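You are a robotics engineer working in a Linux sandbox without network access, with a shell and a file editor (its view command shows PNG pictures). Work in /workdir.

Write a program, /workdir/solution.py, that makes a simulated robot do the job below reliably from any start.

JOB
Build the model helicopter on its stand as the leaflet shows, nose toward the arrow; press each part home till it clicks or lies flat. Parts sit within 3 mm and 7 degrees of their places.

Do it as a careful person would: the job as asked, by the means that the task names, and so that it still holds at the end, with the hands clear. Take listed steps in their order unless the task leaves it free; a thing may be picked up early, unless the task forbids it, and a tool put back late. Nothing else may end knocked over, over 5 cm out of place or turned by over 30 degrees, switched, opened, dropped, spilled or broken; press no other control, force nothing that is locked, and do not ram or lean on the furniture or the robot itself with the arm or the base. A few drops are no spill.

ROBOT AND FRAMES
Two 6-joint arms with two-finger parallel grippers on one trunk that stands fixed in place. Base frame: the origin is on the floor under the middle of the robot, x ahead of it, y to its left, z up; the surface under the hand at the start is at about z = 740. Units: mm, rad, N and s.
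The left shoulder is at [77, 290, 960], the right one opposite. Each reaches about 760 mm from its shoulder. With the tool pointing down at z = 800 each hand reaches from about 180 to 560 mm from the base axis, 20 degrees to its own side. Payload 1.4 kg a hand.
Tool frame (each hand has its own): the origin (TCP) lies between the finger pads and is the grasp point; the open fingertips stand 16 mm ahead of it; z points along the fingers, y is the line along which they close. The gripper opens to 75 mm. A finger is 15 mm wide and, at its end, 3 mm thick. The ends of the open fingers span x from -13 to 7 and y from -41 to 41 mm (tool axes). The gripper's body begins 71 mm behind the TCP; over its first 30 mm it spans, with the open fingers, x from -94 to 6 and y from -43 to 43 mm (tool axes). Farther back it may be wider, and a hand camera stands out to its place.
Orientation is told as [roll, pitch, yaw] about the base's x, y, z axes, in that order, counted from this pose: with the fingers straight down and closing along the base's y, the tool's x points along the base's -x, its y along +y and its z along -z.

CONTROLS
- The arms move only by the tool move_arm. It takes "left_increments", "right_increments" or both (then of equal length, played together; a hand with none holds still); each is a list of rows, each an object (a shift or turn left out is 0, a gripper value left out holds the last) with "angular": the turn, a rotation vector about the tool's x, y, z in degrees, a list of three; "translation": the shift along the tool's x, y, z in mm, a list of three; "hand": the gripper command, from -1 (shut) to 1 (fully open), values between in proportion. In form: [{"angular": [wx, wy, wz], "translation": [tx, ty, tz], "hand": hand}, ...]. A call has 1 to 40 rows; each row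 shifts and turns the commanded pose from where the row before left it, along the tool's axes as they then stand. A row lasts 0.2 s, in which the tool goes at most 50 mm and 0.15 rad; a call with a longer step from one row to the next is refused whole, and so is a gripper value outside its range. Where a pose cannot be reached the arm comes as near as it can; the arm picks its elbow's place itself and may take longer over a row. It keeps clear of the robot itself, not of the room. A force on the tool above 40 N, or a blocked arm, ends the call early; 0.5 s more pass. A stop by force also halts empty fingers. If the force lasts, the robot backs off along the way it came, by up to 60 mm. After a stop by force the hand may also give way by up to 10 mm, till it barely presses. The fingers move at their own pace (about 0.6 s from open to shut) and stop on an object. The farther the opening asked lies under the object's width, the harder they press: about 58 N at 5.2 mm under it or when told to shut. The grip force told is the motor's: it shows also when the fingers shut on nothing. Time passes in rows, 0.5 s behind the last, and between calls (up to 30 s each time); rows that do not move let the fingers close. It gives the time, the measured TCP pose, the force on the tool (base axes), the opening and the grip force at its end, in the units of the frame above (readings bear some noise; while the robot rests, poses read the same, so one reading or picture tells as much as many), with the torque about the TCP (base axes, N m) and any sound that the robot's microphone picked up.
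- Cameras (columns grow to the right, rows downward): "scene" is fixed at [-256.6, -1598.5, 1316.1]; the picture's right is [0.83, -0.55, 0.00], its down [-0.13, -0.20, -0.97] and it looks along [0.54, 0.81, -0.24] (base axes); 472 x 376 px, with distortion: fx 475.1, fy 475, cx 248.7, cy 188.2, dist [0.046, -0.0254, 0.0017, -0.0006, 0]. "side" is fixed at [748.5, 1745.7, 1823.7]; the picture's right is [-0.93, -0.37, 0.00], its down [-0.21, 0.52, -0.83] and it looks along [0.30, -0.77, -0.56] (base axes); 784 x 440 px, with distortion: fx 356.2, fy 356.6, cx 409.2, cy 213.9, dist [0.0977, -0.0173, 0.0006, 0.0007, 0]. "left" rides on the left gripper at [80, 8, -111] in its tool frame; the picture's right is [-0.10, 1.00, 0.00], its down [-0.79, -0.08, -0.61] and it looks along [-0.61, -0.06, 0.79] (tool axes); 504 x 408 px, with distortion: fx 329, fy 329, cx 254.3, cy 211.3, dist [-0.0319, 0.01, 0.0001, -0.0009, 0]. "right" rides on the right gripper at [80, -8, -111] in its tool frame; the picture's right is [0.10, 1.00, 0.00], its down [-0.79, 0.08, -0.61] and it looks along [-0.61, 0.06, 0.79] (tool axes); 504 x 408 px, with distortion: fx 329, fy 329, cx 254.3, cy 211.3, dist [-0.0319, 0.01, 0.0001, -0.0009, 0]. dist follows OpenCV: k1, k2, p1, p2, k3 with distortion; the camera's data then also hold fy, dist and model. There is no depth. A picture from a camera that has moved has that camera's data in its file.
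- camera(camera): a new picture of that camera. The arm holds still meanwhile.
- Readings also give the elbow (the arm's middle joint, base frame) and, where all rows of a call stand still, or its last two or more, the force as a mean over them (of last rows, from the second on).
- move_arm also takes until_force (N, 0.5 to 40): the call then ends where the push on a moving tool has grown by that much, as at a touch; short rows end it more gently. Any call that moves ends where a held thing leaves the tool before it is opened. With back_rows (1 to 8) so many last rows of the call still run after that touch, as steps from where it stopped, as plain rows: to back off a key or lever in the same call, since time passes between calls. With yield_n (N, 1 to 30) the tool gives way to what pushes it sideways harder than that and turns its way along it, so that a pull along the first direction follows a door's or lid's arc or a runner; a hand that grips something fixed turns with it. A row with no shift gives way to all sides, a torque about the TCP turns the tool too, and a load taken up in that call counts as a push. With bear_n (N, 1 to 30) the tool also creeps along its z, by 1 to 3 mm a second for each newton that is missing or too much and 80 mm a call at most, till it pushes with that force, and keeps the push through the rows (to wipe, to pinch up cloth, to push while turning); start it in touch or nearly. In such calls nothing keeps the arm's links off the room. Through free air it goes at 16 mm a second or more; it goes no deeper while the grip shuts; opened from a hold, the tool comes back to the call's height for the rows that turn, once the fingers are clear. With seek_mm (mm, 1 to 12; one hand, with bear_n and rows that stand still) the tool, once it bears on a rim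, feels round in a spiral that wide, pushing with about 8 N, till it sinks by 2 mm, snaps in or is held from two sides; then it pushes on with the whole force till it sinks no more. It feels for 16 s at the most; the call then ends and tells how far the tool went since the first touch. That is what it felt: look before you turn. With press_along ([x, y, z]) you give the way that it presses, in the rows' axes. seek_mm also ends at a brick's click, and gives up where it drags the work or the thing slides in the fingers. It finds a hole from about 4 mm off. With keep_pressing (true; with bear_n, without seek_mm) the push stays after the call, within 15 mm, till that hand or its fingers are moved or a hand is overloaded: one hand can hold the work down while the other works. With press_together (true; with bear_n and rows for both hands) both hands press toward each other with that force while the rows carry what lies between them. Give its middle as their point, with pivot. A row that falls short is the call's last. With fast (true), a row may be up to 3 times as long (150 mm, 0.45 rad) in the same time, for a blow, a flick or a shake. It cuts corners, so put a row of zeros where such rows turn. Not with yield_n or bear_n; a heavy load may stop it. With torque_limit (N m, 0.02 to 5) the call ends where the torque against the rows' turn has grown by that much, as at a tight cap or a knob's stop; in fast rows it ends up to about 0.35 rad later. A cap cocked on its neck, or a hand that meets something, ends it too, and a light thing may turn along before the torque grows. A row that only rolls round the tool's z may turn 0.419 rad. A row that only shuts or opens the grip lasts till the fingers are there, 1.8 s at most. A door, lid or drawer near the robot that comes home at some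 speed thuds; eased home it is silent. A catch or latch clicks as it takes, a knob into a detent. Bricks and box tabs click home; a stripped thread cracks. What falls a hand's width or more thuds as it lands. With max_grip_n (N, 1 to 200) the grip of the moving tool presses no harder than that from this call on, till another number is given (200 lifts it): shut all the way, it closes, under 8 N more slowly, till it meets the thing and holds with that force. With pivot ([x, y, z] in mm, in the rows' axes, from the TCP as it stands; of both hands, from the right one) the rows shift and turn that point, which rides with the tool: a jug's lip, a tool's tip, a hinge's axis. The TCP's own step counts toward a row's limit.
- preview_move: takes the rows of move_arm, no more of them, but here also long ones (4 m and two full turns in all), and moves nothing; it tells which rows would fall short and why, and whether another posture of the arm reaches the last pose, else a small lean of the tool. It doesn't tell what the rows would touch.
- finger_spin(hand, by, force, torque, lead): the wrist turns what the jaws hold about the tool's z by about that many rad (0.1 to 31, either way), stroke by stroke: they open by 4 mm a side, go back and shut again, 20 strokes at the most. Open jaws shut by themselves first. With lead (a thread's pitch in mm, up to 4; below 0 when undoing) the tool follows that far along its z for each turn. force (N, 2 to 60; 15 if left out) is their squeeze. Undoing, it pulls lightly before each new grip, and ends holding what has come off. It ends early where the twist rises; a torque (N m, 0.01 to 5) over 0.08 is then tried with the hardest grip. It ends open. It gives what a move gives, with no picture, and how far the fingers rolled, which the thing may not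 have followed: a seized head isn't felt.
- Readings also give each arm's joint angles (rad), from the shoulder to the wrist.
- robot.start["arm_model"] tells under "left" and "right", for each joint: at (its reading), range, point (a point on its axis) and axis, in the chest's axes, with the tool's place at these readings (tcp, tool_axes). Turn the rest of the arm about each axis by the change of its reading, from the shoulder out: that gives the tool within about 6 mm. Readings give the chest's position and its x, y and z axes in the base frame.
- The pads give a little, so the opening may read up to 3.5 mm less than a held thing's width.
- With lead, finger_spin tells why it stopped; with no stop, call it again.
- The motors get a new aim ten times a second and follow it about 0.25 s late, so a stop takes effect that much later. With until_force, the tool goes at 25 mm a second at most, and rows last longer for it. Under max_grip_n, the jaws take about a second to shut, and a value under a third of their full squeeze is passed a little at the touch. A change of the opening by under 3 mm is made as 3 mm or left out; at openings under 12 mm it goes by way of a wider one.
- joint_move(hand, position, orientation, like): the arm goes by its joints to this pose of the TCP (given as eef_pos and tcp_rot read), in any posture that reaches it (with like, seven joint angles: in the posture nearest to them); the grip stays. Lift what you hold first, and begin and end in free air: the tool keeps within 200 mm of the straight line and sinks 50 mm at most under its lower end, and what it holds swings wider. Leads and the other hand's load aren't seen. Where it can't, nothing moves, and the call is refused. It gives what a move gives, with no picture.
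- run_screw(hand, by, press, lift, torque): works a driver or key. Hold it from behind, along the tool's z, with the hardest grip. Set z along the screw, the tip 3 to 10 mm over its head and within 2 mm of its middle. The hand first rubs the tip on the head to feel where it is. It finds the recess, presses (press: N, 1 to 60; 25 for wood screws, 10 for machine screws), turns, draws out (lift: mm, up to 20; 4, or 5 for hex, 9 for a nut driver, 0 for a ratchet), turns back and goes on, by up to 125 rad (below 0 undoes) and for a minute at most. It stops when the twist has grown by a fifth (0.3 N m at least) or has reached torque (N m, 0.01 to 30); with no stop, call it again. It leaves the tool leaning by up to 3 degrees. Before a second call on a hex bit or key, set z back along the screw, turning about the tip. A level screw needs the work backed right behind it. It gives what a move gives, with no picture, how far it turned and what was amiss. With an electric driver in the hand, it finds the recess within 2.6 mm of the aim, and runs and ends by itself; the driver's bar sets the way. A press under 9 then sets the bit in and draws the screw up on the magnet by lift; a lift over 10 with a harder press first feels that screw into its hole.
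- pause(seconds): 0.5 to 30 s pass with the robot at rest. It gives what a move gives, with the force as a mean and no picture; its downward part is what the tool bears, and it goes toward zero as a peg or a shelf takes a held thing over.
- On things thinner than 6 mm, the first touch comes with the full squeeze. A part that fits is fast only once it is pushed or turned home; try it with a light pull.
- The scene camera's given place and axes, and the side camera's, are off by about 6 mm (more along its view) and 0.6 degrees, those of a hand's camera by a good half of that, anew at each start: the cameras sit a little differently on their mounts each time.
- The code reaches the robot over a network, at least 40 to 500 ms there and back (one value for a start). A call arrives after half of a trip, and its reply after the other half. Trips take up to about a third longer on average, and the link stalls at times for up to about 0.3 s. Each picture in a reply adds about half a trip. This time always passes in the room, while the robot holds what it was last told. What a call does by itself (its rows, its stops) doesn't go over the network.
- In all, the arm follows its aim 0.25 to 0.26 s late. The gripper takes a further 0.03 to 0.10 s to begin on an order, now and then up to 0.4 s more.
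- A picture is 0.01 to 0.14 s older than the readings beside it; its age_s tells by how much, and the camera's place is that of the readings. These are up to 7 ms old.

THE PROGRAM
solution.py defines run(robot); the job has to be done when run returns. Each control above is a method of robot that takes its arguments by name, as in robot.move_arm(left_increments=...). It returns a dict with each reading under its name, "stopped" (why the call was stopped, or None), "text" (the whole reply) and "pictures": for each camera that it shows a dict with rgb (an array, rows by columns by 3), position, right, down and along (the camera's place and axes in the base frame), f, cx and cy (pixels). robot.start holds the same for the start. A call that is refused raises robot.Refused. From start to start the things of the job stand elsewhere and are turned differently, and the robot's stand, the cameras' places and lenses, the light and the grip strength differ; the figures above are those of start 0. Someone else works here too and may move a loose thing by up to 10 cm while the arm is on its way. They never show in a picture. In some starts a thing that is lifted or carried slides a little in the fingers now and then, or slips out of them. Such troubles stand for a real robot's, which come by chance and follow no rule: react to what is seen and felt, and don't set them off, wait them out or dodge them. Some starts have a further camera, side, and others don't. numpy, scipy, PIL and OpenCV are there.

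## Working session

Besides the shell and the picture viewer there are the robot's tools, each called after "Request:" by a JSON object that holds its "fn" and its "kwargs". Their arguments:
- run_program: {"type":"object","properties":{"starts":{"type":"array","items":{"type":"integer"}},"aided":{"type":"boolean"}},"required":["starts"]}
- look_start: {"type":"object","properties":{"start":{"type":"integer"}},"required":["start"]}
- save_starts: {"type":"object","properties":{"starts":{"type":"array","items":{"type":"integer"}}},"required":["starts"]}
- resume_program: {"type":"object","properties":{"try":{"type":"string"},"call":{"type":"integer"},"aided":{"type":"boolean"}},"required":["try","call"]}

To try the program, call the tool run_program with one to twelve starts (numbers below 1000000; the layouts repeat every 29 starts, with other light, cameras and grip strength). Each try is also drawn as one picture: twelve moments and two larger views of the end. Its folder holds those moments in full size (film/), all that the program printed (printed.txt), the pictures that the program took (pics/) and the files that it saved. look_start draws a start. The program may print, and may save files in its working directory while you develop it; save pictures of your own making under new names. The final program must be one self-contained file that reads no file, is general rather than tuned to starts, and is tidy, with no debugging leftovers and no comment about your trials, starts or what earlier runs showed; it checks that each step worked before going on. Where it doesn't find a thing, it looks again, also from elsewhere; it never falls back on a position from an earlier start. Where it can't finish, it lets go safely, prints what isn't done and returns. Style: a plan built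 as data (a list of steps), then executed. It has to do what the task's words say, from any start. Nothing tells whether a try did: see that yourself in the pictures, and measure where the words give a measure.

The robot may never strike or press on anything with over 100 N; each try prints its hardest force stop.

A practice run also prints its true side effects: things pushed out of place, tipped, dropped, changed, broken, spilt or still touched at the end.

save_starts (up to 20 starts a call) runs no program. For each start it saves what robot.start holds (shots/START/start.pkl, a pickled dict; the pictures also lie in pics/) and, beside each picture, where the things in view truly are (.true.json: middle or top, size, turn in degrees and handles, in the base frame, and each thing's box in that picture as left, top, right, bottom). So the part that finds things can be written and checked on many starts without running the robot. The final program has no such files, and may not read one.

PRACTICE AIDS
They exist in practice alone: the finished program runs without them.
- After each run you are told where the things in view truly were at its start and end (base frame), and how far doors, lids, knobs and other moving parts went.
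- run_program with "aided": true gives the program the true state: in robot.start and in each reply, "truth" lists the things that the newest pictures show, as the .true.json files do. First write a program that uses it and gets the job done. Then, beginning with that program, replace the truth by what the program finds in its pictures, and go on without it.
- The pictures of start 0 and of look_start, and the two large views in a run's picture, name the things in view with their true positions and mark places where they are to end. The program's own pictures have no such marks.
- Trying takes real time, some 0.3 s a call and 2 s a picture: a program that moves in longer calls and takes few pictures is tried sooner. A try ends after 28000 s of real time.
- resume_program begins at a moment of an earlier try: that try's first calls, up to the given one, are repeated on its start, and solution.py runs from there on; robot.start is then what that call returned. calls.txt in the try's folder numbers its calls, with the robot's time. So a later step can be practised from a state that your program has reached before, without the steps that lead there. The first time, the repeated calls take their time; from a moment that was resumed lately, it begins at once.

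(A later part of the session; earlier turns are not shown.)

```bash
cd /workdir && cat dev/tr.py; cat src/e_calibration.py; for r in 030 031 034; do python dev/sm.py $r | grep "canopy [lr][-+][0-9]*w[0-9]*:\|####" | grep -v "####" | cut -c1-130; done
```

```text
"""python dev/tr.py RUN [kind]: held part relative to the stand, seen vs. truth"""
import sys
sys.path.insert(0,'/workdir/dev')
from lv import *
NAME={'stand':'building stand','battery':'flight battery','spacer':'rotor spacer','frame':'helicopter frame'}
S,E=load(sys.argv[1])
for n,s in enumerate(S):
    ev=[e for e in E if e[1]==n];h=[e for e in ev if e[0]=='held'];m=[e for e in ev if e[0]=='model']
    if not h or not s.get('truth') or (len(sys.argv)>2 and sys.argv[2] not in h[0][2]): continue
    k=KINDS[h[0][2]];tt=[t for t in s['truth'] if t['name']==NAME.get(k.name,k.name)];st=[t for t in s['truth'] if t['name']=='building stand']
    if not tt: continue
    t=max(tt,key=lambda t:t['centre'][2]);out='%3d %5.0f %-8s q%.2f tilt true %s'%(n,s['time'],k.name[:8],h[0][3][0][1],t.get('tilt'))
    if m and st:
        R=inv(m[0][3][0][0])@h[0][3][0][0];c=move(R,k.shape.middle)
        d=rz(-st[0]['yaw']*DEG)@(np.array(t['centre'])-np.r_[st[0]['centre'][:2],740])
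        out+=' seen %.1f  centre err %s yaw err %.1f  model q%.2f n%d'%(np.arccos(R[2,2])/DEG,c-d,(np.arctan2(R[1,0],R[0,0])/DEG-t['yaw']+st[0]['yaw']+90)%180-90,m[0][3][0][1],m[0][3][0][2])
    print(out)
from d_vision import *
# ---------------------------------------------------------------- where the hands truly are

# The errors of an arm: six joint offsets, six sags under its weight, twists of its foot and of its camera.
USUAL_ERRORS = np.r_[np.zeros(6), 0, 0.5, 0.3, 0.85, -0.55, np.zeros(13)] * DEG
ERROR_DOUBT = np.r_[np.full(6, 1.8 * DEG), np.full(6, 0.25 * DEG), np.full(3, 0.5 * DEG), 1.5, 1.5, 3,
                    np.full(3, 0.35 * DEG), 2.5, 2.5, 4.5]
PICTURE_DOUBT = spread(0.12, 0.45)


class Landmark:
    """A thing at rest on the table, for as long as it stays where it is."""

    def __init__(self, T):
        self.T, self.column = T, None

    def freedom(self):
        """Its own twists for a turn about the vertical and for shifts along x and y."""
        R = self.T[:3, :3]
        return np.array([np.r_[R[2], 0, 0, 0], np.r_[0, 0, 0, R[0]], np.r_[0, 0, 0, R[1]]]).T


class Calibration:
    """The errors of both arms and their cameras, solved together with the landmarks' places."""

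    def __init__(self):
        self.errors = dict.fromkeys(SIDE, USUAL_ERRORS)
        self.columns = {side: 24 * i + np.arange(24) for i, side in enumerate(SIDE)}
        self.cov, self.landmarks, self.sightings = np.diag(np.tile(ERROR_DOUBT, 2) ** 2), [], []

    def mount(self, side):
        return CAMERA_MOUNT[side] @ twist(self.errors[side][18:])

    def foot(self, side):
        return shift(*shoulder(side)) @ twist(self.errors[side][12:18]) @ shift(*-shoulder(side))

    def slack(self, side, q):
        return self.errors[side][:6] + self.errors[side][6:12] * weight_on_joints(q)

    def tool(self, side, q):
        return self.foot(side) @ forward(side, q + self.slack(side, q))

    def camera(self, picture):
        return self.tool(picture.side, picture.q) @ self.mount(picture.side)

    def reading(self, side, T):
        """The joint readings at which the tool truly has the pose T, and how far they are inside the limits."""
        q, room = backward(side, inv(self.foot(side)) @ T)
        q = q - self.slack(side, q - self.slack(side, q))
        return q, np.minimum(room, np.minimum(q - JOINT_LOW, JOINT_HIGH - q).min(-1))

    def predict(self, side, q, landmark):
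        """The pose in the camera's frame of a landmark (None: the fingers), and its derivatives."""
        J, k = np.zeros((6, len(self.cov))), self.columns[side]
        seen = inv(self.mount(side))
        if landmark:
            T, points, axes = chain(side, q + self.slack(side, q))
            local = inv(self.foot(side)) @ landmark.T
            seen, back = seen @ inv(T) @ local, -adjoint(inv(local))
            joints = back @ np.c_[axes, np.cross(points, axes)].T
            J[:, k[:18]] = np.c_[joints, joints * weight_on_joints(q), back @ adjoint(shift(*shoulder(side)))]
            if landmark.column:
                J[:, landmark.column:landmark.column + 3] = landmark.freedom()
        J[:, k[18:]] = -adjoint(inv(seen))
        return seen, J

    def expect(self, picture, landmark):
        """The pose that this picture should show, with its covariance."""
        seen, J = self.predict(picture.side, picture.q, landmark)
        return seen, J @ self.cov @ J.T + carry(inv(seen), PICTURE_DOUBT) * (1 if landmark else 0.1)

    def add(self, picture, landmark, fit):
        if landmark and not landmark.column:
            landmark.column = len(self.cov)
            self.landmarks.append(landmark)
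            self.cov = np.pad(self.cov, (0, 3))
            self.cov[-3:, -3:] = np.diag([0.1, 5, 5]) ** 2
        cov = fit.own_cov + carry(inv(fit.own), PICTURE_DOUBT) * bool(landmark)
        self.sightings.append((picture.side, picture.q, landmark, inv(fit.own), cov))

    def solve(self, rounds=2):
        """Gauss-Newton steps in which sightings that disagree count less."""
        prior = np.r_[np.tile(ERROR_DOUBT, 2) ** -2, np.tile([1, 1e-4, 1e-4], len(self.landmarks))]
        for _ in range(rounds):
            H, g = np.diag(prior), np.zeros(len(prior))
            g[:48] = prior[:48] * np.concatenate([self.errors[side] - USUAL_ERRORS for side in SIDE])
            for side, q, landmark, back, cov in self.sightings:
                seen, J = self.predict(side, q, landmark)
                miss = untwist(back @ seen)
                discord = miss @ np.linalg.solve(cov + J @ self.cov @ J.T, miss)
                trust = np.linalg.solve(cov, J).T * (discord < 300) / (1 + discord / 15)
                H += trust @ J
                g += trust @ miss
            self.cov = np.linalg.inv(H)
            step = -self.cov @ g
            self.errors = {side: self.errors[side] + step[k] for side, k in self.columns.items()}
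            for mark in self.landmarks:
                mark.T = mark.T @ twist(mark.freedom() @ step[mark.column:mark.column + 3])
1748/638 canopy l+0w46: |11 s7 L1 s3 SNAP P18 h1.1 R[0.1 -1.2 -0.4 1.5 0.3 1.1] q 0.58 0.59
900/424 canopy l+14w46: |13 s6 L1 s3 SNAP P18 h1.1 R[0.9 -0.7 0.7 0.1 0.3 0.8] q 0.77 0.82
708/349 canopy l+14w45: |11 s1 P23 h-0.2
837/413 canopy l+10w46: {route cost 1.91 0.5} |10 s3 SNAP P18 h1.9 R[0.1 -0.4 0.3 0.2 0.2 0.1] q 0.56 0.75
1322/602 canopy l-14w46: |12 s2 SNAP P18 h0.6 R[-0.5 -0.4 -1.4 0.8 0.8 -0] q 0.61 0.62
1059/432 canopy l+10w45: |12 s6 L5 s2 SNAP P18 h0.3 R[0.3 -0.4 -0.7 1.2 0.1 0.7] q 0.62 0.69
870/422 canopy l+15w45: |13 s7 L2 s3 SNAP P13 h1.1 R[0.7 -0.4 -0.6 0.1 1.5 0.9] q 0.67 0.81
834/461 canopy l+14w46: |8 s6 L1 s2 SNAP P18 h0.6 R[0.9 -0.5 -0.2 0 0.4 0.8] q 0.70 0.86
964/423 canopy r+0w45: |13 s2 SNAP P18 h0.8 R[-0.7 -0.9 0.5 1.7 -1.1 1.1] q 0.65 0.63
969/477 canopy l+14w46: |9 s2 SNAP P18 h0.9 R[0.4 -0.6 -0.4 0.1 -0.1 0.9] q 0.76 0.84
1187/574 canopy l+14w45: {stand moved} |11 s3 SNAP P13 h1.4 R[1.6 -0.7 2.3 0.8 -2.6 0.8] q 0.51 0.75
735/379 canopy r-10w46: |13 s4 P35 h-3.7
838/438 canopy r+14w45: |12 s8 L5
872/458 canopy r+14w45: |12 s7 L1 s2 P35 h0.9
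1055/574 canopy r-10w46: |12 s5 L2 s2 SNAP P18 h0.8 R[0.2 0.3 0 0.2 0 -0.3] q 0.72 0.64
878/443 canopy l+0w46: |10 s6 L1 s3 SNAP P18 h1.6 R[-0.5 -0.7 0.6 1.2 -0.1 1.1] q 0.68 0.71
750/346 canopy l+25w46: |9 s2 SNAP P18 h1.0 R[0.3 -1.1 0.1 2 1.3 0.6] q 0.46 0.74
1002/452 canopy l-19w46: |12 s1 SNAP P18 h0.5 R[0.4 -0.5 0 1.1 0.3 1.4] q 0.68 0.75
927/491 canopy r+15w45: |13 s6 L2 s2 SNAP P18 h0.8 R[-1 -0.7 -0.7 0.4 -0.3 0.6] q 0.75 0.80
1095/457 canopy l+4w46: |13 s2 SNAP P18 h0.4 R[2.1 -1 0.3 2 0.4 1.4] q 0.66 0.77
935/499 canopy l-5w45: |8 s2 SNAP P18 h0.6 R[0.3 -0.7 0.5 1 0.4 0.6] q 0.67 0.69
716/349 canopy l+15w45: |11 s3 SNAP P18 h1.1 R[-0.1 -0.4 1.6 0.4 -1.9 0.8] q 0.56 0.75
1016/407 canopy l-10w46: |12 s2 SNAP P18 h0.5 R[0 -0.2 -0.7 0.3 0.2 -0.2] q 0.72 0.72
1178/555 canopy r+4w46: |13 s6 L4 s2 SNAP P18 h0.1 R[-0.7 -1 -0.3 1.8 0.4 1] q 0.70 0.70
1200/518 canopy l+0w45: |11 s2 SNAP P18 h0.1 R[0.6 -1.1 -0.5 1.5 0.7 1.2] q 0.60 0.61
1024/483 canopy l-14w46: |11 s6 L2 s1 {> left hand OOR: row 6 (row 6: the arm would meet the robot's body; short by 5.0 mm and 0.}
1137/547 canopy l+9w45: |10 s5 L14 {> stopped in row 4 (left hand): the force on the tool passed its limit at 40 N (the readin} P3
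1269/619 canopy l+9w45: |12 s2 SNAP P18 h-0.1 R[0.8 -0.7 -0.8 0.9 2.5 0.5] q 0.63 0.81
871/385 canopy l+14w46: |12 s7 L1 s3 SNAP P18 h1.3 R[-1.4 -0.3 -0.7 -0.1 -0.7 0.9] q 0.68 0.74
1209/604 canopy l+24w46: |10 s2 SNAP P18 h0.7 R[-0.1 -1.4 0.5 0.7 -0.4 -0.4] q 0.52 0.74
```

```bash
cd /workdir && cat src/d_vision.py
```

```text
from c_parts import *
# ---------------------------------------------------------------- pictures

COLOURS = [None, "dark", "light", "slate", "red", "blue", "green", "gold", "brown"]


def sample(image, uv):
    uv = uv.astype(np.float32)
    return cv2.remap(image, uv[..., 0], uv[..., 1], cv2.INTER_LINEAR, borderMode=cv2.BORDER_REPLICATE)


def table_colour(images):
    """The commonest colour in the half of these pictures that the fingers leave free."""
    logs = np.log(np.vstack([image[:len(image) // 2:3, ::3].reshape(-1, 3) for image in images]) + 8.0)
    tint = logs - logs[:, 1:2]
    near = np.ones(len(logs), bool)
    for width in (0.25, 0.12, 0.06):
        near = norm(tint - np.median(tint[near], axis=0)) < width
    return np.median(tint[near], axis=0) + np.median(logs[near, 1])


class Picture:
    """A hand camera's picture, freed of distortion, with the joint angles at which it was taken."""

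    def __init__(self, data, side, opening, table, held=None):
        K = np.array([[data["f"], 0, data["cx"]], [0, data.get("fy", data["f"]), data["cy"]], [0, 0, 1]])
        self.f, self.c, self.size = np.diag(K)[:2], K[:2, 2], np.array(data["rgb"].shape[1::-1])
        maps = cv2.initUndistortRectifyMap(K, np.array(data.get("dist", [0] * 5), float), None, K,
                                           tuple(self.size), cv2.CV_32FC1)
        rgb = cv2.remap(data["rgb"].astype(np.float32), *maps, cv2.INTER_CUBIC, borderMode=cv2.BORDER_REPLICATE)
        self.rgb = cv2.GaussianBlur(np.clip(rgb, 0, 255), (0, 0), 0.6)
        axes = Rotation.from_matrix(np.array([data["right"], data["down"], data["along"]]).T).as_matrix()
        self.q = backward(side, pose(axes, data["position"]) @ inv(CAMERA_MOUNT[side]))[0]
        self.side, self.opening, self.table, self.held, self.maps = side, opening, table, held, None
        self.layers = [self.rgb]

    def shared_with(self, other):
        """This picture with only the edges that the other one has too: those of what rides with the hand."""
        shared = copy(self)
        shared.layers = [self.rgb, other.rgb]
        return shared

    def project(self, points):
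        return points[..., :2] / np.maximum(points[..., 2:], 1.0) * self.f + self.c

    def rays(self, uv):
        return np.c_[(np.asarray(uv, float) - self.c) / self.f, np.ones(len(uv))]

    def inside(self, uv, border=3):
        return ((uv > border) & (uv < self.size - 1 - border)).all(-1)

    def colour_maps(self):
        """For each of COLOURS, how well each pixel fits it, from 0 to 255; the first is the bare table."""
        if self.maps is None:
            logs = np.log(self.rgb + 8) - self.table
            a, b, light = logs[..., 0] - logs[..., 1], logs[..., 2] - logs[..., 1], logs.mean(-1)
            cool, plain = 0.87 * b - 0.5 * a, ramp(np.abs(0.87 * a + 0.5 * b), 0.18, 0.1)
            self.maps = np.uint8(255 * np.array([
                ramp(np.hypot(a, b / 1.4), 0.09, 0.045) * ramp(light, -0.95, -0.6),
                ramp(light, -0.4, -0.65) * plain * ramp(cool, 0.55, 0.42),
                ramp(light, -0.7, -0.35) * plain * ramp(cool, 0.04, 0.12) * ramp(cool, 0.42, 0.34),
                ramp(light, -1.0, -0.7) * plain * ramp(cool, 0.28, 0.35) * ramp(cool, 0.62, 0.52),
                ramp(a, 0.12, 0.3) * ramp(b, -0.15, -0.03),
                ramp(cool, 0.42, 0.55),
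                ramp(a, -0.08, -0.2) * ramp(b, 0.1, 0.0),
                ramp(b, -0.1, -0.28) * ramp(a, -0.25, -0.15),
                ramp(a, 0.04, 0.09) * ramp(a, 0.33, 0.25) * ramp(b, 0.04, -0.02) * ramp(b, -0.4, -0.28)], np.float32))
        return self.maps

    def covered(self, shapes, margin):
        """The pixels behind these (shape, pose in the camera's frame) pairs."""
        mask = np.zeros(self.size[::-1], np.uint8)
        for shape, T in shapes:
            for corners, _ in shape.pieces:
                points = move(T, corners)
                if points[:, 2].min() > 5:
                    cv2.fillConvexPoly(mask, cv2.convexHull(self.project(points).round().astype(np.int32)), 1)
        return cv2.dilate(mask, np.ones((2 * margin + 1,) * 2, np.uint8)) > 0


def visible_edges(picture, shape, T, others=(), outline_only=False):
    """The edge samples of a shape at pose T (camera frame) that the picture should show."""
    k = shape.exposed(inv(T)[:3, 3], outline_only)
    X = move(T, shape.point[k])
    keep = (X[:, 2] > 30) & picture.inside(picture.project(X))
    for other, place, grow in others:
        keep &= other.hit(inv(place)[:3, 3], X @ place[:3, :3], grow)[0] > 0.999
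    return k[keep]


def edge_profiles(picture, shape, T, k, reach):
    """Contrast across each edge sample, how a twist of the shape moves the sample, and its weight."""
    X = move(T, shape.point[k])
    uv = picture.project(X)
    along = picture.project(X + shape.tangent[k] @ T[:3, :3].T) - uv
    t = unit(along)
    n = t[:, ::-1] * [1, -1]
    steps = np.arange(-reach - 1, reach + 1.01, 0.5)
    places = uv[:, None] + steps[:, None] * n[:, None]
    shades = np.array([sum(sample(rgb, places + a * t[:, None]) for a in (-1, 0, 1)) / 3 for rgb in picture.layers])
    slopes = norm(shades[:, :, 2:] - shades[:, :, :-2])
    slope, contrast = slopes.min(0), (slopes / ((shades[:, :, 2:] + shades[:, :, :-2]).mean(3) / 2 + 25)).min(0)
    a = n * picture.f / X[:, 2:]
    g = np.c_[a, -(a * X[:, :2]).sum(1) / X[:, 2]] @ T[:3, :3]
    weight = np.minimum(norm(along) * shape.length[k] / 3, 1)
    return steps[1:-1], slope, contrast, np.c_[np.cross(shape.point[k], g), g], weight


def nearest_edges(steps, slope, contrast, reach):
    """Offset and strength of the likeliest edge in each profile."""
    peak = (slope[:, 1:-1] >= slope[:, 2:]) & (slope[:, 1:-1] > slope[:, :-2])
    strength = peak * contrast[:, 1:-1]
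    j = (strength / (strength + 0.15) * np.exp(-(steps[1:-1] / reach) ** 2)).argmax(1)
    i = np.arange(len(j))
    a, b, c = slope[i, j], slope[i, j + 1], slope[i, j + 2]
    offset = steps[j + 1] + np.clip(0.25 * (a - c) / np.minimum(a - 2 * b + c, -1e-6), -0.5, 0.5)
    return offset, strength[i, j] ** 2 / (strength[i, j] ** 2 + 0.08 ** 2)


def fuse(A, cov_a, B, cov_b):
    """The pose and covariance from two independent estimates."""
    gain = cov_a @ np.linalg.inv(cov_a + cov_b)
    return A @ twist(gain @ untwist(inv(A) @ B)), cov_a - gain @ cov_a


class Fit:
    """The pose (camera frame) at which a shape's edges lie best on a picture's, near a guess with a covariance."""

    def __init__(self, picture, shape, guess, cov, others=(), outline_only=False):
        self.T, self.cov, self.quality, self.seen = guess, cov, 0.0, 0.0
        self.guess = guess  # DEV
        prior = np.linalg.inv(cov)
        for reach in (None, 3.0, 2.0, 1.5, 1.5):
            if reach != 1.5:
                k = visible_edges(picture, shape, self.T, others, outline_only)
            if len(k) < 8:
                return
            if reach is None:
                self.T = guess @ twist(self.search(picture, shape, k[::1 + len(k) // 500], cov))
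                continue
            steps, slope, contrast, J, weight = edge_profiles(picture, shape, self.T, k, reach)
            offset, strength = nearest_edges(steps, slope, contrast, reach)
            away, step = untwist(inv(guess) @ self.T), np.zeros(6)
            for _ in range(3):
                w = weight * strength / (1 + ((offset - J @ step) / (0.35 * reach)) ** 2)
                info, pull = J.T @ (J * w[:, None]), J.T @ (w * offset)
                step = np.linalg.solve(info + prior, pull - prior @ away)
            self.T = self.T @ twist(step)
        self.seen = weight.sum()
        self.quality = (weight * strength * (np.abs(offset - J @ step) < 1)).sum() / self.seen
        self.settle(shape.point[k], info, pull - info @ step, guess)

    def settle(self, points, info, pull, guess):
        """Weighs the fit against the guess; an outline that is slightly too wide makes a thing seem nearer."""
        X, eye = move(self.T, points), inv(self.T)[:3, 3] - points.mean(0)
        size = norm(unit(X) - unit(X.mean(0))).mean() * norm(eye)
        depth = np.r_[0, 0, 0, eye] * (0.003 + 0.0005 * norm(eye) / size)
        self.own_cov = np.linalg.inv(info + np.linalg.inv(spread(20, 50)))
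        self.own = self.T @ twist(self.own_cov @ pull)
        self.own_cov = self.own_cov + np.outer(depth, depth) + spread(6 / size, 0.08)
        self.T, self.cov = fuse(guess, self.cov, self.own, self.own_cov)

    def search(self, picture, shape, k, cov):
        """Tries twists drawn from the covariance, ever closer round the best of them."""
        J = edge_profiles(picture, shape, self.T, k, 0)[3]
        reach = np.clip(np.ceil(3 * np.percentile(np.sqrt(((J @ cov) * J).sum(1)), 90)), 2, 40)
        steps, _, contrast, J, weight = edge_profiles(picture, shape, self.T, k, reach)
        strength = contrast / (contrast + 0.12)
        strength -= ndimage.uniform_filter1d(strength, 17, axis=1)
        root, dice, best = np.linalg.cholesky(cov), np.random.default_rng(0), np.zeros((1, 6))
        for width, keep in ((1.0, 24), (0.4, 12), (0.16, 6), (0.07, 1)):
            blurred = ndimage.gaussian_filter1d(strength, max(0.3 * width * reach, 0.5), axis=1)
            tries = np.vstack([best, np.repeat(best, 900 // len(best), 0) + width * dice.normal(size=(900 // len(best) * len(best), 6))])
            index = np.clip(np.round(2 * (tries @ root.T @ J.T - steps[0])), 0, len(steps) - 1).astype(int)
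            score = blurred[np.arange(len(k)), index] @ weight
            best = tries[np.argsort(0.004 * abs(score.max()) * (tries ** 2).sum(1) - score)[:keep]]
        return root @ best[0]


class Finder:
    """Finds things that lie on the table in one picture, by their colours."""

    def __init__(self, picture, camera, hidden):
        self.picture, self.camera, self.view = picture, camera, inv(camera)
        self.scale = picture.f[0] / (1.15 * (camera[2, 3] - TABLE))
        self.maps = picture.colour_maps() * ~hidden
        self.known = np.pad(~hidden[2:-2, 2:-2], 2)
        wide = np.ones((2 * int(round(2.5 * self.scale)) + 1,) * 2, np.uint8)
        self.rough = np.array([self.maps[0]] + [cv2.dilate(m, wide) for m in self.maps[1:]])

    def scores(self, shape, rest, turn, spots, maps):
        """How well the shape, resting so and turned so, fits the picture at each of these spots."""
        T = placed(*spots.mean(0), turn, rest)
        points, colours = shape.looks(move(inv(T), self.camera[:3, 3]) - shape.middle)
        X = move(self.view @ placed(0, 0, turn, rest), points) + (spots @ self.view[:3, :2].T)[:, None]
        u, v = np.moveaxis(np.clip(self.picture.project(X) + 0.5, 0, self.picture.size - 1).astype(int), -1, 0)
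        layer = np.array([COLOURS.index(c) for c in colours])
        match, known, own = maps[layer, v, u] / 255, self.known[v, u], layer > 0
        inner, outer = ((match * known)[:, k].sum(1) / (known[:, k].sum(1) + 1e-6) for k in (own, ~own))
        return inner * np.sqrt(outer) * ramp(known.mean(1), 0.3, 0.75) * (0.8 + 0.2 * known.mean(1))

    def shown(self, shape, T):
        """The share of a shape at pose T that the picture shows."""
        X = move(self.view @ T, shape.probes)
        u, v = np.clip(self.picture.project(X) + 0.5, 0, self.picture.size - 1).astype(int).T
        share = (self.known[v, u] & (X[:, 2] > 30)).mean()
        return share * ramp(share, 0.3, 0.8)

    def agreement(self, shape, T):
        around = np.array(list(product((0, -1.5, 1.5), repeat=2)))
        return self.scores(shape, shift(-T[0, 3], -T[1, 3], 0) @ T, 0, T[:2, 3] + around, self.maps).max()

    def polish(self, shape, rest, x, y, turn):
        around = np.array([[i, j] for i in (0, -1, 1) for j in (0, -1, 1)])
        for step in (3.0, 2.0, 2.0, 1.0, 1.0):
            turns = turn + np.array([0, -1, 1]) * min(1.5 * step / shape.radius, 0.2)
            centre = np.array([x, y]) + move(placed(0, 0, turn, rest), shape.middle)[:2]
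            spots = [centre - move(placed(0, 0, t, rest), shape.middle)[:2] + step * around for t in turns]
            scores = np.array([self.scores(shape, rest, t, s, self.maps) for t, s in zip(turns, spots)])
            i, j = np.unravel_index(scores.argmax(), scores.shape)
            (x, y), turn = spots[i][j], turns[i]
        return scores.max(), placed(x, y, turn, rest)

    def find(self, shape, rests, near=None, within=np.inf):
        """The likeliest (score, pose) pairs; the search starts from the colour of the shape's first solid."""
        key = self.maps[COLOURS.index(shape.pieces[0][1])] > 100
        size = int(self.scale * (60 + shape.radius))
        key &= cv2.blur(self.maps[0], (size, size)) > 30 * cv2.blur(self.known.astype(np.float32), (size, size))
        v, u = np.nonzero(key)
        cell = max(2, int(4 * self.scale))
        first = np.unique(v // cell * 1000 + u // cell, return_index=True)[1]
        rays = self.picture.rays(np.c_[u[first], v[first]]) @ self.camera[:3, :3].T
        rays, found = rays[rays[:, 2] < -0.3], []
        for rest, period in rests:
            anchor = move(rest, shape.solids[0][1])
            seeds = self.camera[:2, 3] + rays[:, :2] * (anchor[2] - self.camera[2, 3]) / rays[:, 2:]
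            seeds = seeds[(seeds[:, 0] > 120) & (seeds[:, 0] < 850)]
            if near is not None:
                seeds = seeds[norm(seeds - near[:2]) < within + shape.radius]
            patch = np.unique(np.round(seeds / 150), axis=0, return_inverse=True)[1].ravel()
            for group in (seeds[patch == i] for i in range(patch.max(initial=-1) + 1)):
                turns = np.arange(0, max(period, 0.01), min(7 / shape.radius, 0.4))
                spots = [group - (rz(t) @ anchor)[:2] for t in turns]
                scores = np.array([self.scores(shape, rest, t, s, self.rough) for t, s in zip(turns, spots)])
                for _ in range(3):
                    i, j = np.unravel_index(scores.argmax(), scores.shape)
                    if scores[i, j] > 0.4:
                        found.append((scores[i, j], rest, *spots[i][j], turns[i]))
                    scores[np.ix_(np.cos(turns - turns[i]) > 0.5, norm(group - group[j]) < 15)] = 0
        found.sort(key=lambda f: -f[0])
        return sorted((self.polish(shape, *f[1:]) for f in found[:10]), key=lambda f: -f[0])
```

```bash
cd /workdir && for r in 030_start12 030_start15 030_start17 030_start19 030_start20 030_start21 031_start10 031_start13 031_start18 031_start24 031_start25 031_start26 031_start27 031_start9 034_start1 034_start11 034_start28 034_start29 034_start31 034_start34 034_start41 034_start51 034_start52 034_start56; do OMP_NUM_THREADS=1 python dev/tr.py $r canopy | grep centre | sed "s/^/$r /" | cut -c1-140; done; sed -n '/^class Shape/,$p' src/a_geometry.py
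```

```text
030_start12 123  1757 canopy   q0.59 tilt true 0 seen 1.2  centre err [-0.3 -0.1  0.9] yaw err -0.1  model q0.61 n630
030_start15  69   911 canopy   q0.79 tilt true 0 seen 0.4  centre err [-1.4  0.4  0.8] yaw err -0.0  model q0.83 n203
030_start17  62   720 canopy   q0.72 tilt true 0 seen 1.1  centre err [ 0.2 -0.8  0.6] yaw err -0.2  model q0.50 n436
030_start17  72   855 canopy   q0.47 tilt true 4 seen 0.5  centre err [1.7 0.1 5. ] yaw err -0.1  model q0.59 n592
030_start19 123  1332 canopy   q0.54 tilt true 0 seen 0.7  centre err [ 0.  -0.3  0.7] yaw err 0.1  model q0.63 n684
030_start20  82  1071 canopy   q0.72 tilt true 0 seen 0.7  centre err [0.5 0.  0.7] yaw err -0.5  model q0.64 n378
030_start21  78   881 canopy   q0.80 tilt true 0 seen 0.7  centre err [-1.2 -0.1  1.2] yaw err 0.3  model q0.69 n240
031_start10  77   845 canopy   q0.81 tilt true 0 seen 0.3  centre err [-0.4 -0.2  0.3] yaw err 0.2  model q0.77 n258
031_start13  76   976 canopy   q0.67 tilt true 0 seen 0.3  centre err [0.1 1.2 1.1] yaw err -0.3  model q0.68 n569
031_start18  85   980 canopy   q0.79 tilt true 0 seen 0.6  centre err [ 0.3 -0.1  0.2] yaw err -0.2  model q0.83 n236
031_start24 118  1196 canopy   q0.75 tilt true 1 seen 0.3  centre err [-0.5  0.5  1.3] yaw err 0.2  model q0.67 n248
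031_start25  67   745 canopy   q0.65 tilt true 0 seen 0.4  centre err [-0.7  1.1 -1. ] yaw err -0.7  model q0.71 n719
031_start25  78   845 canopy   q0.59 tilt true 4 seen 0.1  centre err [-0.6  1.3  2.3] yaw err -0.1  model q0.71 n202
031_start25  80   876 canopy   q0.79 tilt true 5 seen 5.0  centre err [-1.   0.7  0.5] yaw err -0.3  model q0.75 n212
031_start25  98  1062 canopy   q0.67 tilt true 0 seen 0.0  centre err [0.1 1.2 1.1] yaw err -0.3  model q0.69 n841
031_start26  83   886 canopy   q0.70 tilt true 0 seen 0.3  centre err [0.3 0.3 1.4] yaw err 0.3  model q0.70 n709
031_start27  62   759 canopy   q0.53 tilt true 1 seen 0.3  centre err [1.1 0.7 1.8] yaw err -0.7  model q0.45 n479
031_start9  79  1013 canopy   q0.75 tilt true 1 seen 0.4  centre err [-0.1 -0.2  0.9] yaw err 0.1  model q0.65 n955
034_start1 101   940 canopy   q0.80 tilt true 0 seen 0.3  centre err [-0.5  0.1  0.6] yaw err -0.3  model q0.84 n220
034_start11  90  1104 canopy   q0.73 tilt true 1 seen 0.1  centre err [-0.1 -0.9  0.2] yaw err 0.2  model q0.70 n566
034_start28 100   947 canopy   q0.64 tilt true 0 seen 0.6  centre err [-0.3 -0.8 -0.2] yaw err 0.4  model q0.73 n656
034_start29  69   727 canopy   q0.79 tilt true 1 seen 0.6  centre err [-1.  -0.7  1.2] yaw err -0.0  model q0.76 n250
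034_start31  84  1035 canopy   q0.67 tilt true 1 seen 0.8  centre err [0.6 0.  1.2] yaw err -0.3  model q0.73 n677
034_start34 110  1195 canopy   q0.62 tilt true 0 seen 0.4  centre err [0.4 0.6 0.8] yaw err -0.6  model q0.72 n541
034_start41 103  1205 canopy   q0.58 tilt true 0 seen 0.6  centre err [-0.1 -0.8 -0.1] yaw err -0.1  model q0.64 n539
034_start51  95  1032 canopy   q0.62 tilt true 0 seen 0.5  centre err [-0.8 -0.8  1.2] yaw err 0.9  model q0.66 n875
034_start51 105  1144 canopy   q0.75 tilt true 1 seen 0.5  centre err [-0.7 -0.4  0.4] yaw err 0.1  model q0.72 n255
034_start51 115  1276 canopy   q0.70 tilt true 0 seen 0.3  centre err [ 0.1  0.2 -0.1] yaw err 0.3  model q0.75 n200
034_start52  80   880 canopy   q0.77 tilt true 1 seen 0.3  centre err [-1.2  0.1  1.5] yaw err 0.1  model q0.80 n226
034_start56 119  1217 canopy   q0.58 tilt true 0 seen 0.0  centre err [1.  1.2 0.6] yaw err -0.4  model q0.54 n487
class Shape:
    """A rigid thing made of convex solids, each given as its corners and its colour."""

    def __init__(self, solids, step=1.5):
        self.pieces = list(solids)
        self.vertices = np.vstack([corners for corners, _ in self.pieces])
        self.solids, self.views, edges, first = [], {}, [], 0
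        for corners, _ in self.pieces:
            hull = ConvexHull(corners)
            planes = hull.equations[np.unique(hull.equations.round(4), axis=0, return_index=True)[1]]
            middle = (corners.min(0) + corners.max(0)) / 2
            self.solids.append((planes, middle, norm(corners - middle).max()))
            for f, (triangle, neighbours) in enumerate(zip(hull.simplices + first, hull.neighbors)):
                for k, g in enumerate(neighbours):
                    n, m = hull.equations[f, :3], hull.equations[g, :3]
                    if g > f and n @ m < 0.9999:
                        edges.append((triangle[k - 1], triangle[k - 2], n, m))
            first += len(corners)
        a, b, n, m = (np.array(column) for column in zip(*edges))
        along = self.vertices[b] - self.vertices[a]
        count = np.maximum(1, np.round(norm(along) / step)).astype(int)
        e = np.repeat(np.arange(len(a)), count)
        share = np.concatenate([(np.arange(c) + 0.5) / c for c in count])[:, None]
        self.point = self.vertices[a[e]] + share * along[e]
        self.tangent, self.length = unit(along[e]), (norm(along) / count)[e]
        self.faces, self.sharp = (n[e], m[e]), (n * m).sum(1)[e] < 0.75
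        self.middle = (self.vertices.min(0) + self.vertices.max(0)) / 2
        self.radius = norm(self.vertices - self.middle).max()
        probes = np.vstack([self.vertices, self.point])
        self.probes = probes[np.unique(np.round(probes / 2.5), axis=0, return_index=True)[1]]

    def undersides(self):
        """The directions that can point down when the shape rests on a table."""
        middles = [corners.mean(0) for corners, _ in self.pieces]
        corners = self.vertices - np.average(middles, 0, [ConvexHull(corners).volume for corners, _ in self.pieces])
        rocks = 0.1 * unit([way for way in product((0, -1, 1), repeat=3)])
        downs = np.unique(ConvexHull(corners).equations[:, :3].round(3), axis=0)
        heights = (unit(downs[:, None] + rocks) @ corners.T).max(-1)
        return [unit(downs[i]) for i in heights[:, 0].argsort() if heights[i].min() > heights[i, 0] - 0.08]

    def hit(self, eye, rays, grow=0.0):
        """Where eye + t * ray first enters the shape: t (inf for a miss) and the solid's number."""
        best, which, way = np.full(len(rays), np.inf), np.full(len(rays), -1), unit(rays)
        for index, (planes, middle, radius) in enumerate(self.solids):
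            to = middle - eye
            near = np.flatnonzero(to @ to - (way @ to) ** 2 < (radius + 2 * abs(grow)) ** 2)
            if len(near):
                rate = rays[near] @ planes[:, :3].T
                t = (grow - planes[:, 3] - planes[:, :3] @ eye) / np.where(np.abs(rate) < 1e-9, 1e-9, rate)
                enter, leave = np.where(rate < 0, t, -np.inf).max(1), np.where(rate >= 0, t, np.inf).min(1)
                good = (enter < leave) & (enter > 0) & (enter < best[near])
                best[near[good]], which[near[good]] = enter[good], index
        return best, which

    def exposed(self, eye, outline_only):
        """The edge samples that show from a viewpoint."""
        back = eye - self.point
        a, b = ((back * face).sum(1) > 0 for face in self.faces)
        k = np.flatnonzero((a != b) | (self.sharp & a & b & (not outline_only)))
        return k[self.hit(eye, -back[k], -0.15)[0] > (99 if outline_only else 0.999)]

    def clearance(self, points, limit=20.0):
        """How far the nearest of these points lies outside the shape (below 0: inside), up to a limit."""
        points = points[norm(points - self.middle) < self.radius + limit]
        for planes, middle, radius in self.solids if len(points) else ():
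            near = points[norm(points - middle) < radius + limit]
            if len(near):
                limit = min(limit, (near @ planes[:, :3].T + planes[:, 3]).max(1).min())
        return limit

    def gap(self, other, T, limit):
        """The gap to another shape that has the pose T in this one's frame, up to a limit."""
        if norm(move(T, other.middle) - self.middle) > self.radius + other.radius + limit:
            return limit
        limit = self.clearance(move(T, other.probes), limit)
        return other.clearance(move(inv(T), self.probes), limit) if limit > 0 else limit

    def looks(self, direction):
        """Sample points that show from this direction, with their colours and weights; None is the surround."""
        key = tuple(np.round(2.6 * unit(direction)))
        if key not in self.views:
            w = unit(key)
            u = unit(np.cross(w, [0.6, 0.7, 0.4]))
            axes = np.array([u, np.cross(w, u)])
            flat = (self.vertices - self.middle) @ axes.T
            pitch = max(0.8, np.sqrt(np.ptp(flat, axis=0).prod()) / 70)
            grid = np.stack(np.meshgrid(*(np.arange(c.min() - 8, c.max() + 8, pitch) for c in flat.T)), -1)
            eye = self.middle + 2000 * w
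            rays = self.middle + grid.reshape(-1, 2) @ axes - eye
            t, which = self.hit(eye, rays)
            gap, nearest = ndimage.distance_transform_edt(which.reshape(grid.shape[:2]) < 0, return_indices=True)
            points = eye + t.reshape(gap.shape)[tuple(nearest)].reshape(-1, 1) * rays
            colours = np.array([colour for _, colour in self.pieces] + [None])[which]
            groups = {c: np.flatnonzero(colours == c) for c in dict.fromkeys(colours) if c}
            weights = {c: np.sqrt(len(k)) for c, k in groups.items()}
            counts = {c: int(np.ceil(90 * weights[c] / sum(weights.values()))) for c in groups}
            groups[None], counts[None] = np.flatnonzero(np.abs(gap.ravel() * pitch - 5) < 2), 50
            dice = np.random.default_rng(0)
            k = np.concatenate([dice.choice(groups[c], counts[c], len(groups[c]) < counts[c]) for c in groups])
            self.views[key] = points[k], colours[k]
        return self.views[key]
```

```bash
cd /workdir; ls; wc -l src/*
```

```text
an.py
ba.py
build.py
cal0.py
cal_left.npy
cal_right.npy
dev
e1.py
e2.py
e3.py
e4.py
e5.py
e6.py
e7.py
geo.py
info.pkl
kin.py
mdl.py
old
ortho.py
ov.py
pics
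runs
shots
solution.py
src
start0
state.pkl
tl.py
v
xlib.py
   242 src/a_geometry.py
    70 src/b_arm.py
   222 src/c_parts.py
   251 src/d_vision.py
    98 src/e_calibration.py
   133 src/f_world.py
   227 src/g_planner.py
   252 src/h_sight.py
   254 src/i_hand.py
   112 src/j_fitting.py
   418 src/k_job.py
    33 src/z_dev.py
  2312 total
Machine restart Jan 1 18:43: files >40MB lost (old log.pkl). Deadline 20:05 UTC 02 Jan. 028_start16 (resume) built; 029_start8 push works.
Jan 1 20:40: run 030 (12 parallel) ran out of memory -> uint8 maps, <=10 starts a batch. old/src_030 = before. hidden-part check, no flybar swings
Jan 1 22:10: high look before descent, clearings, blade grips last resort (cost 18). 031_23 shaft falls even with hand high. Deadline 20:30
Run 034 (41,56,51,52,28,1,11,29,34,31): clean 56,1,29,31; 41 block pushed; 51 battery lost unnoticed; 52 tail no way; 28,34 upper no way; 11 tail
```

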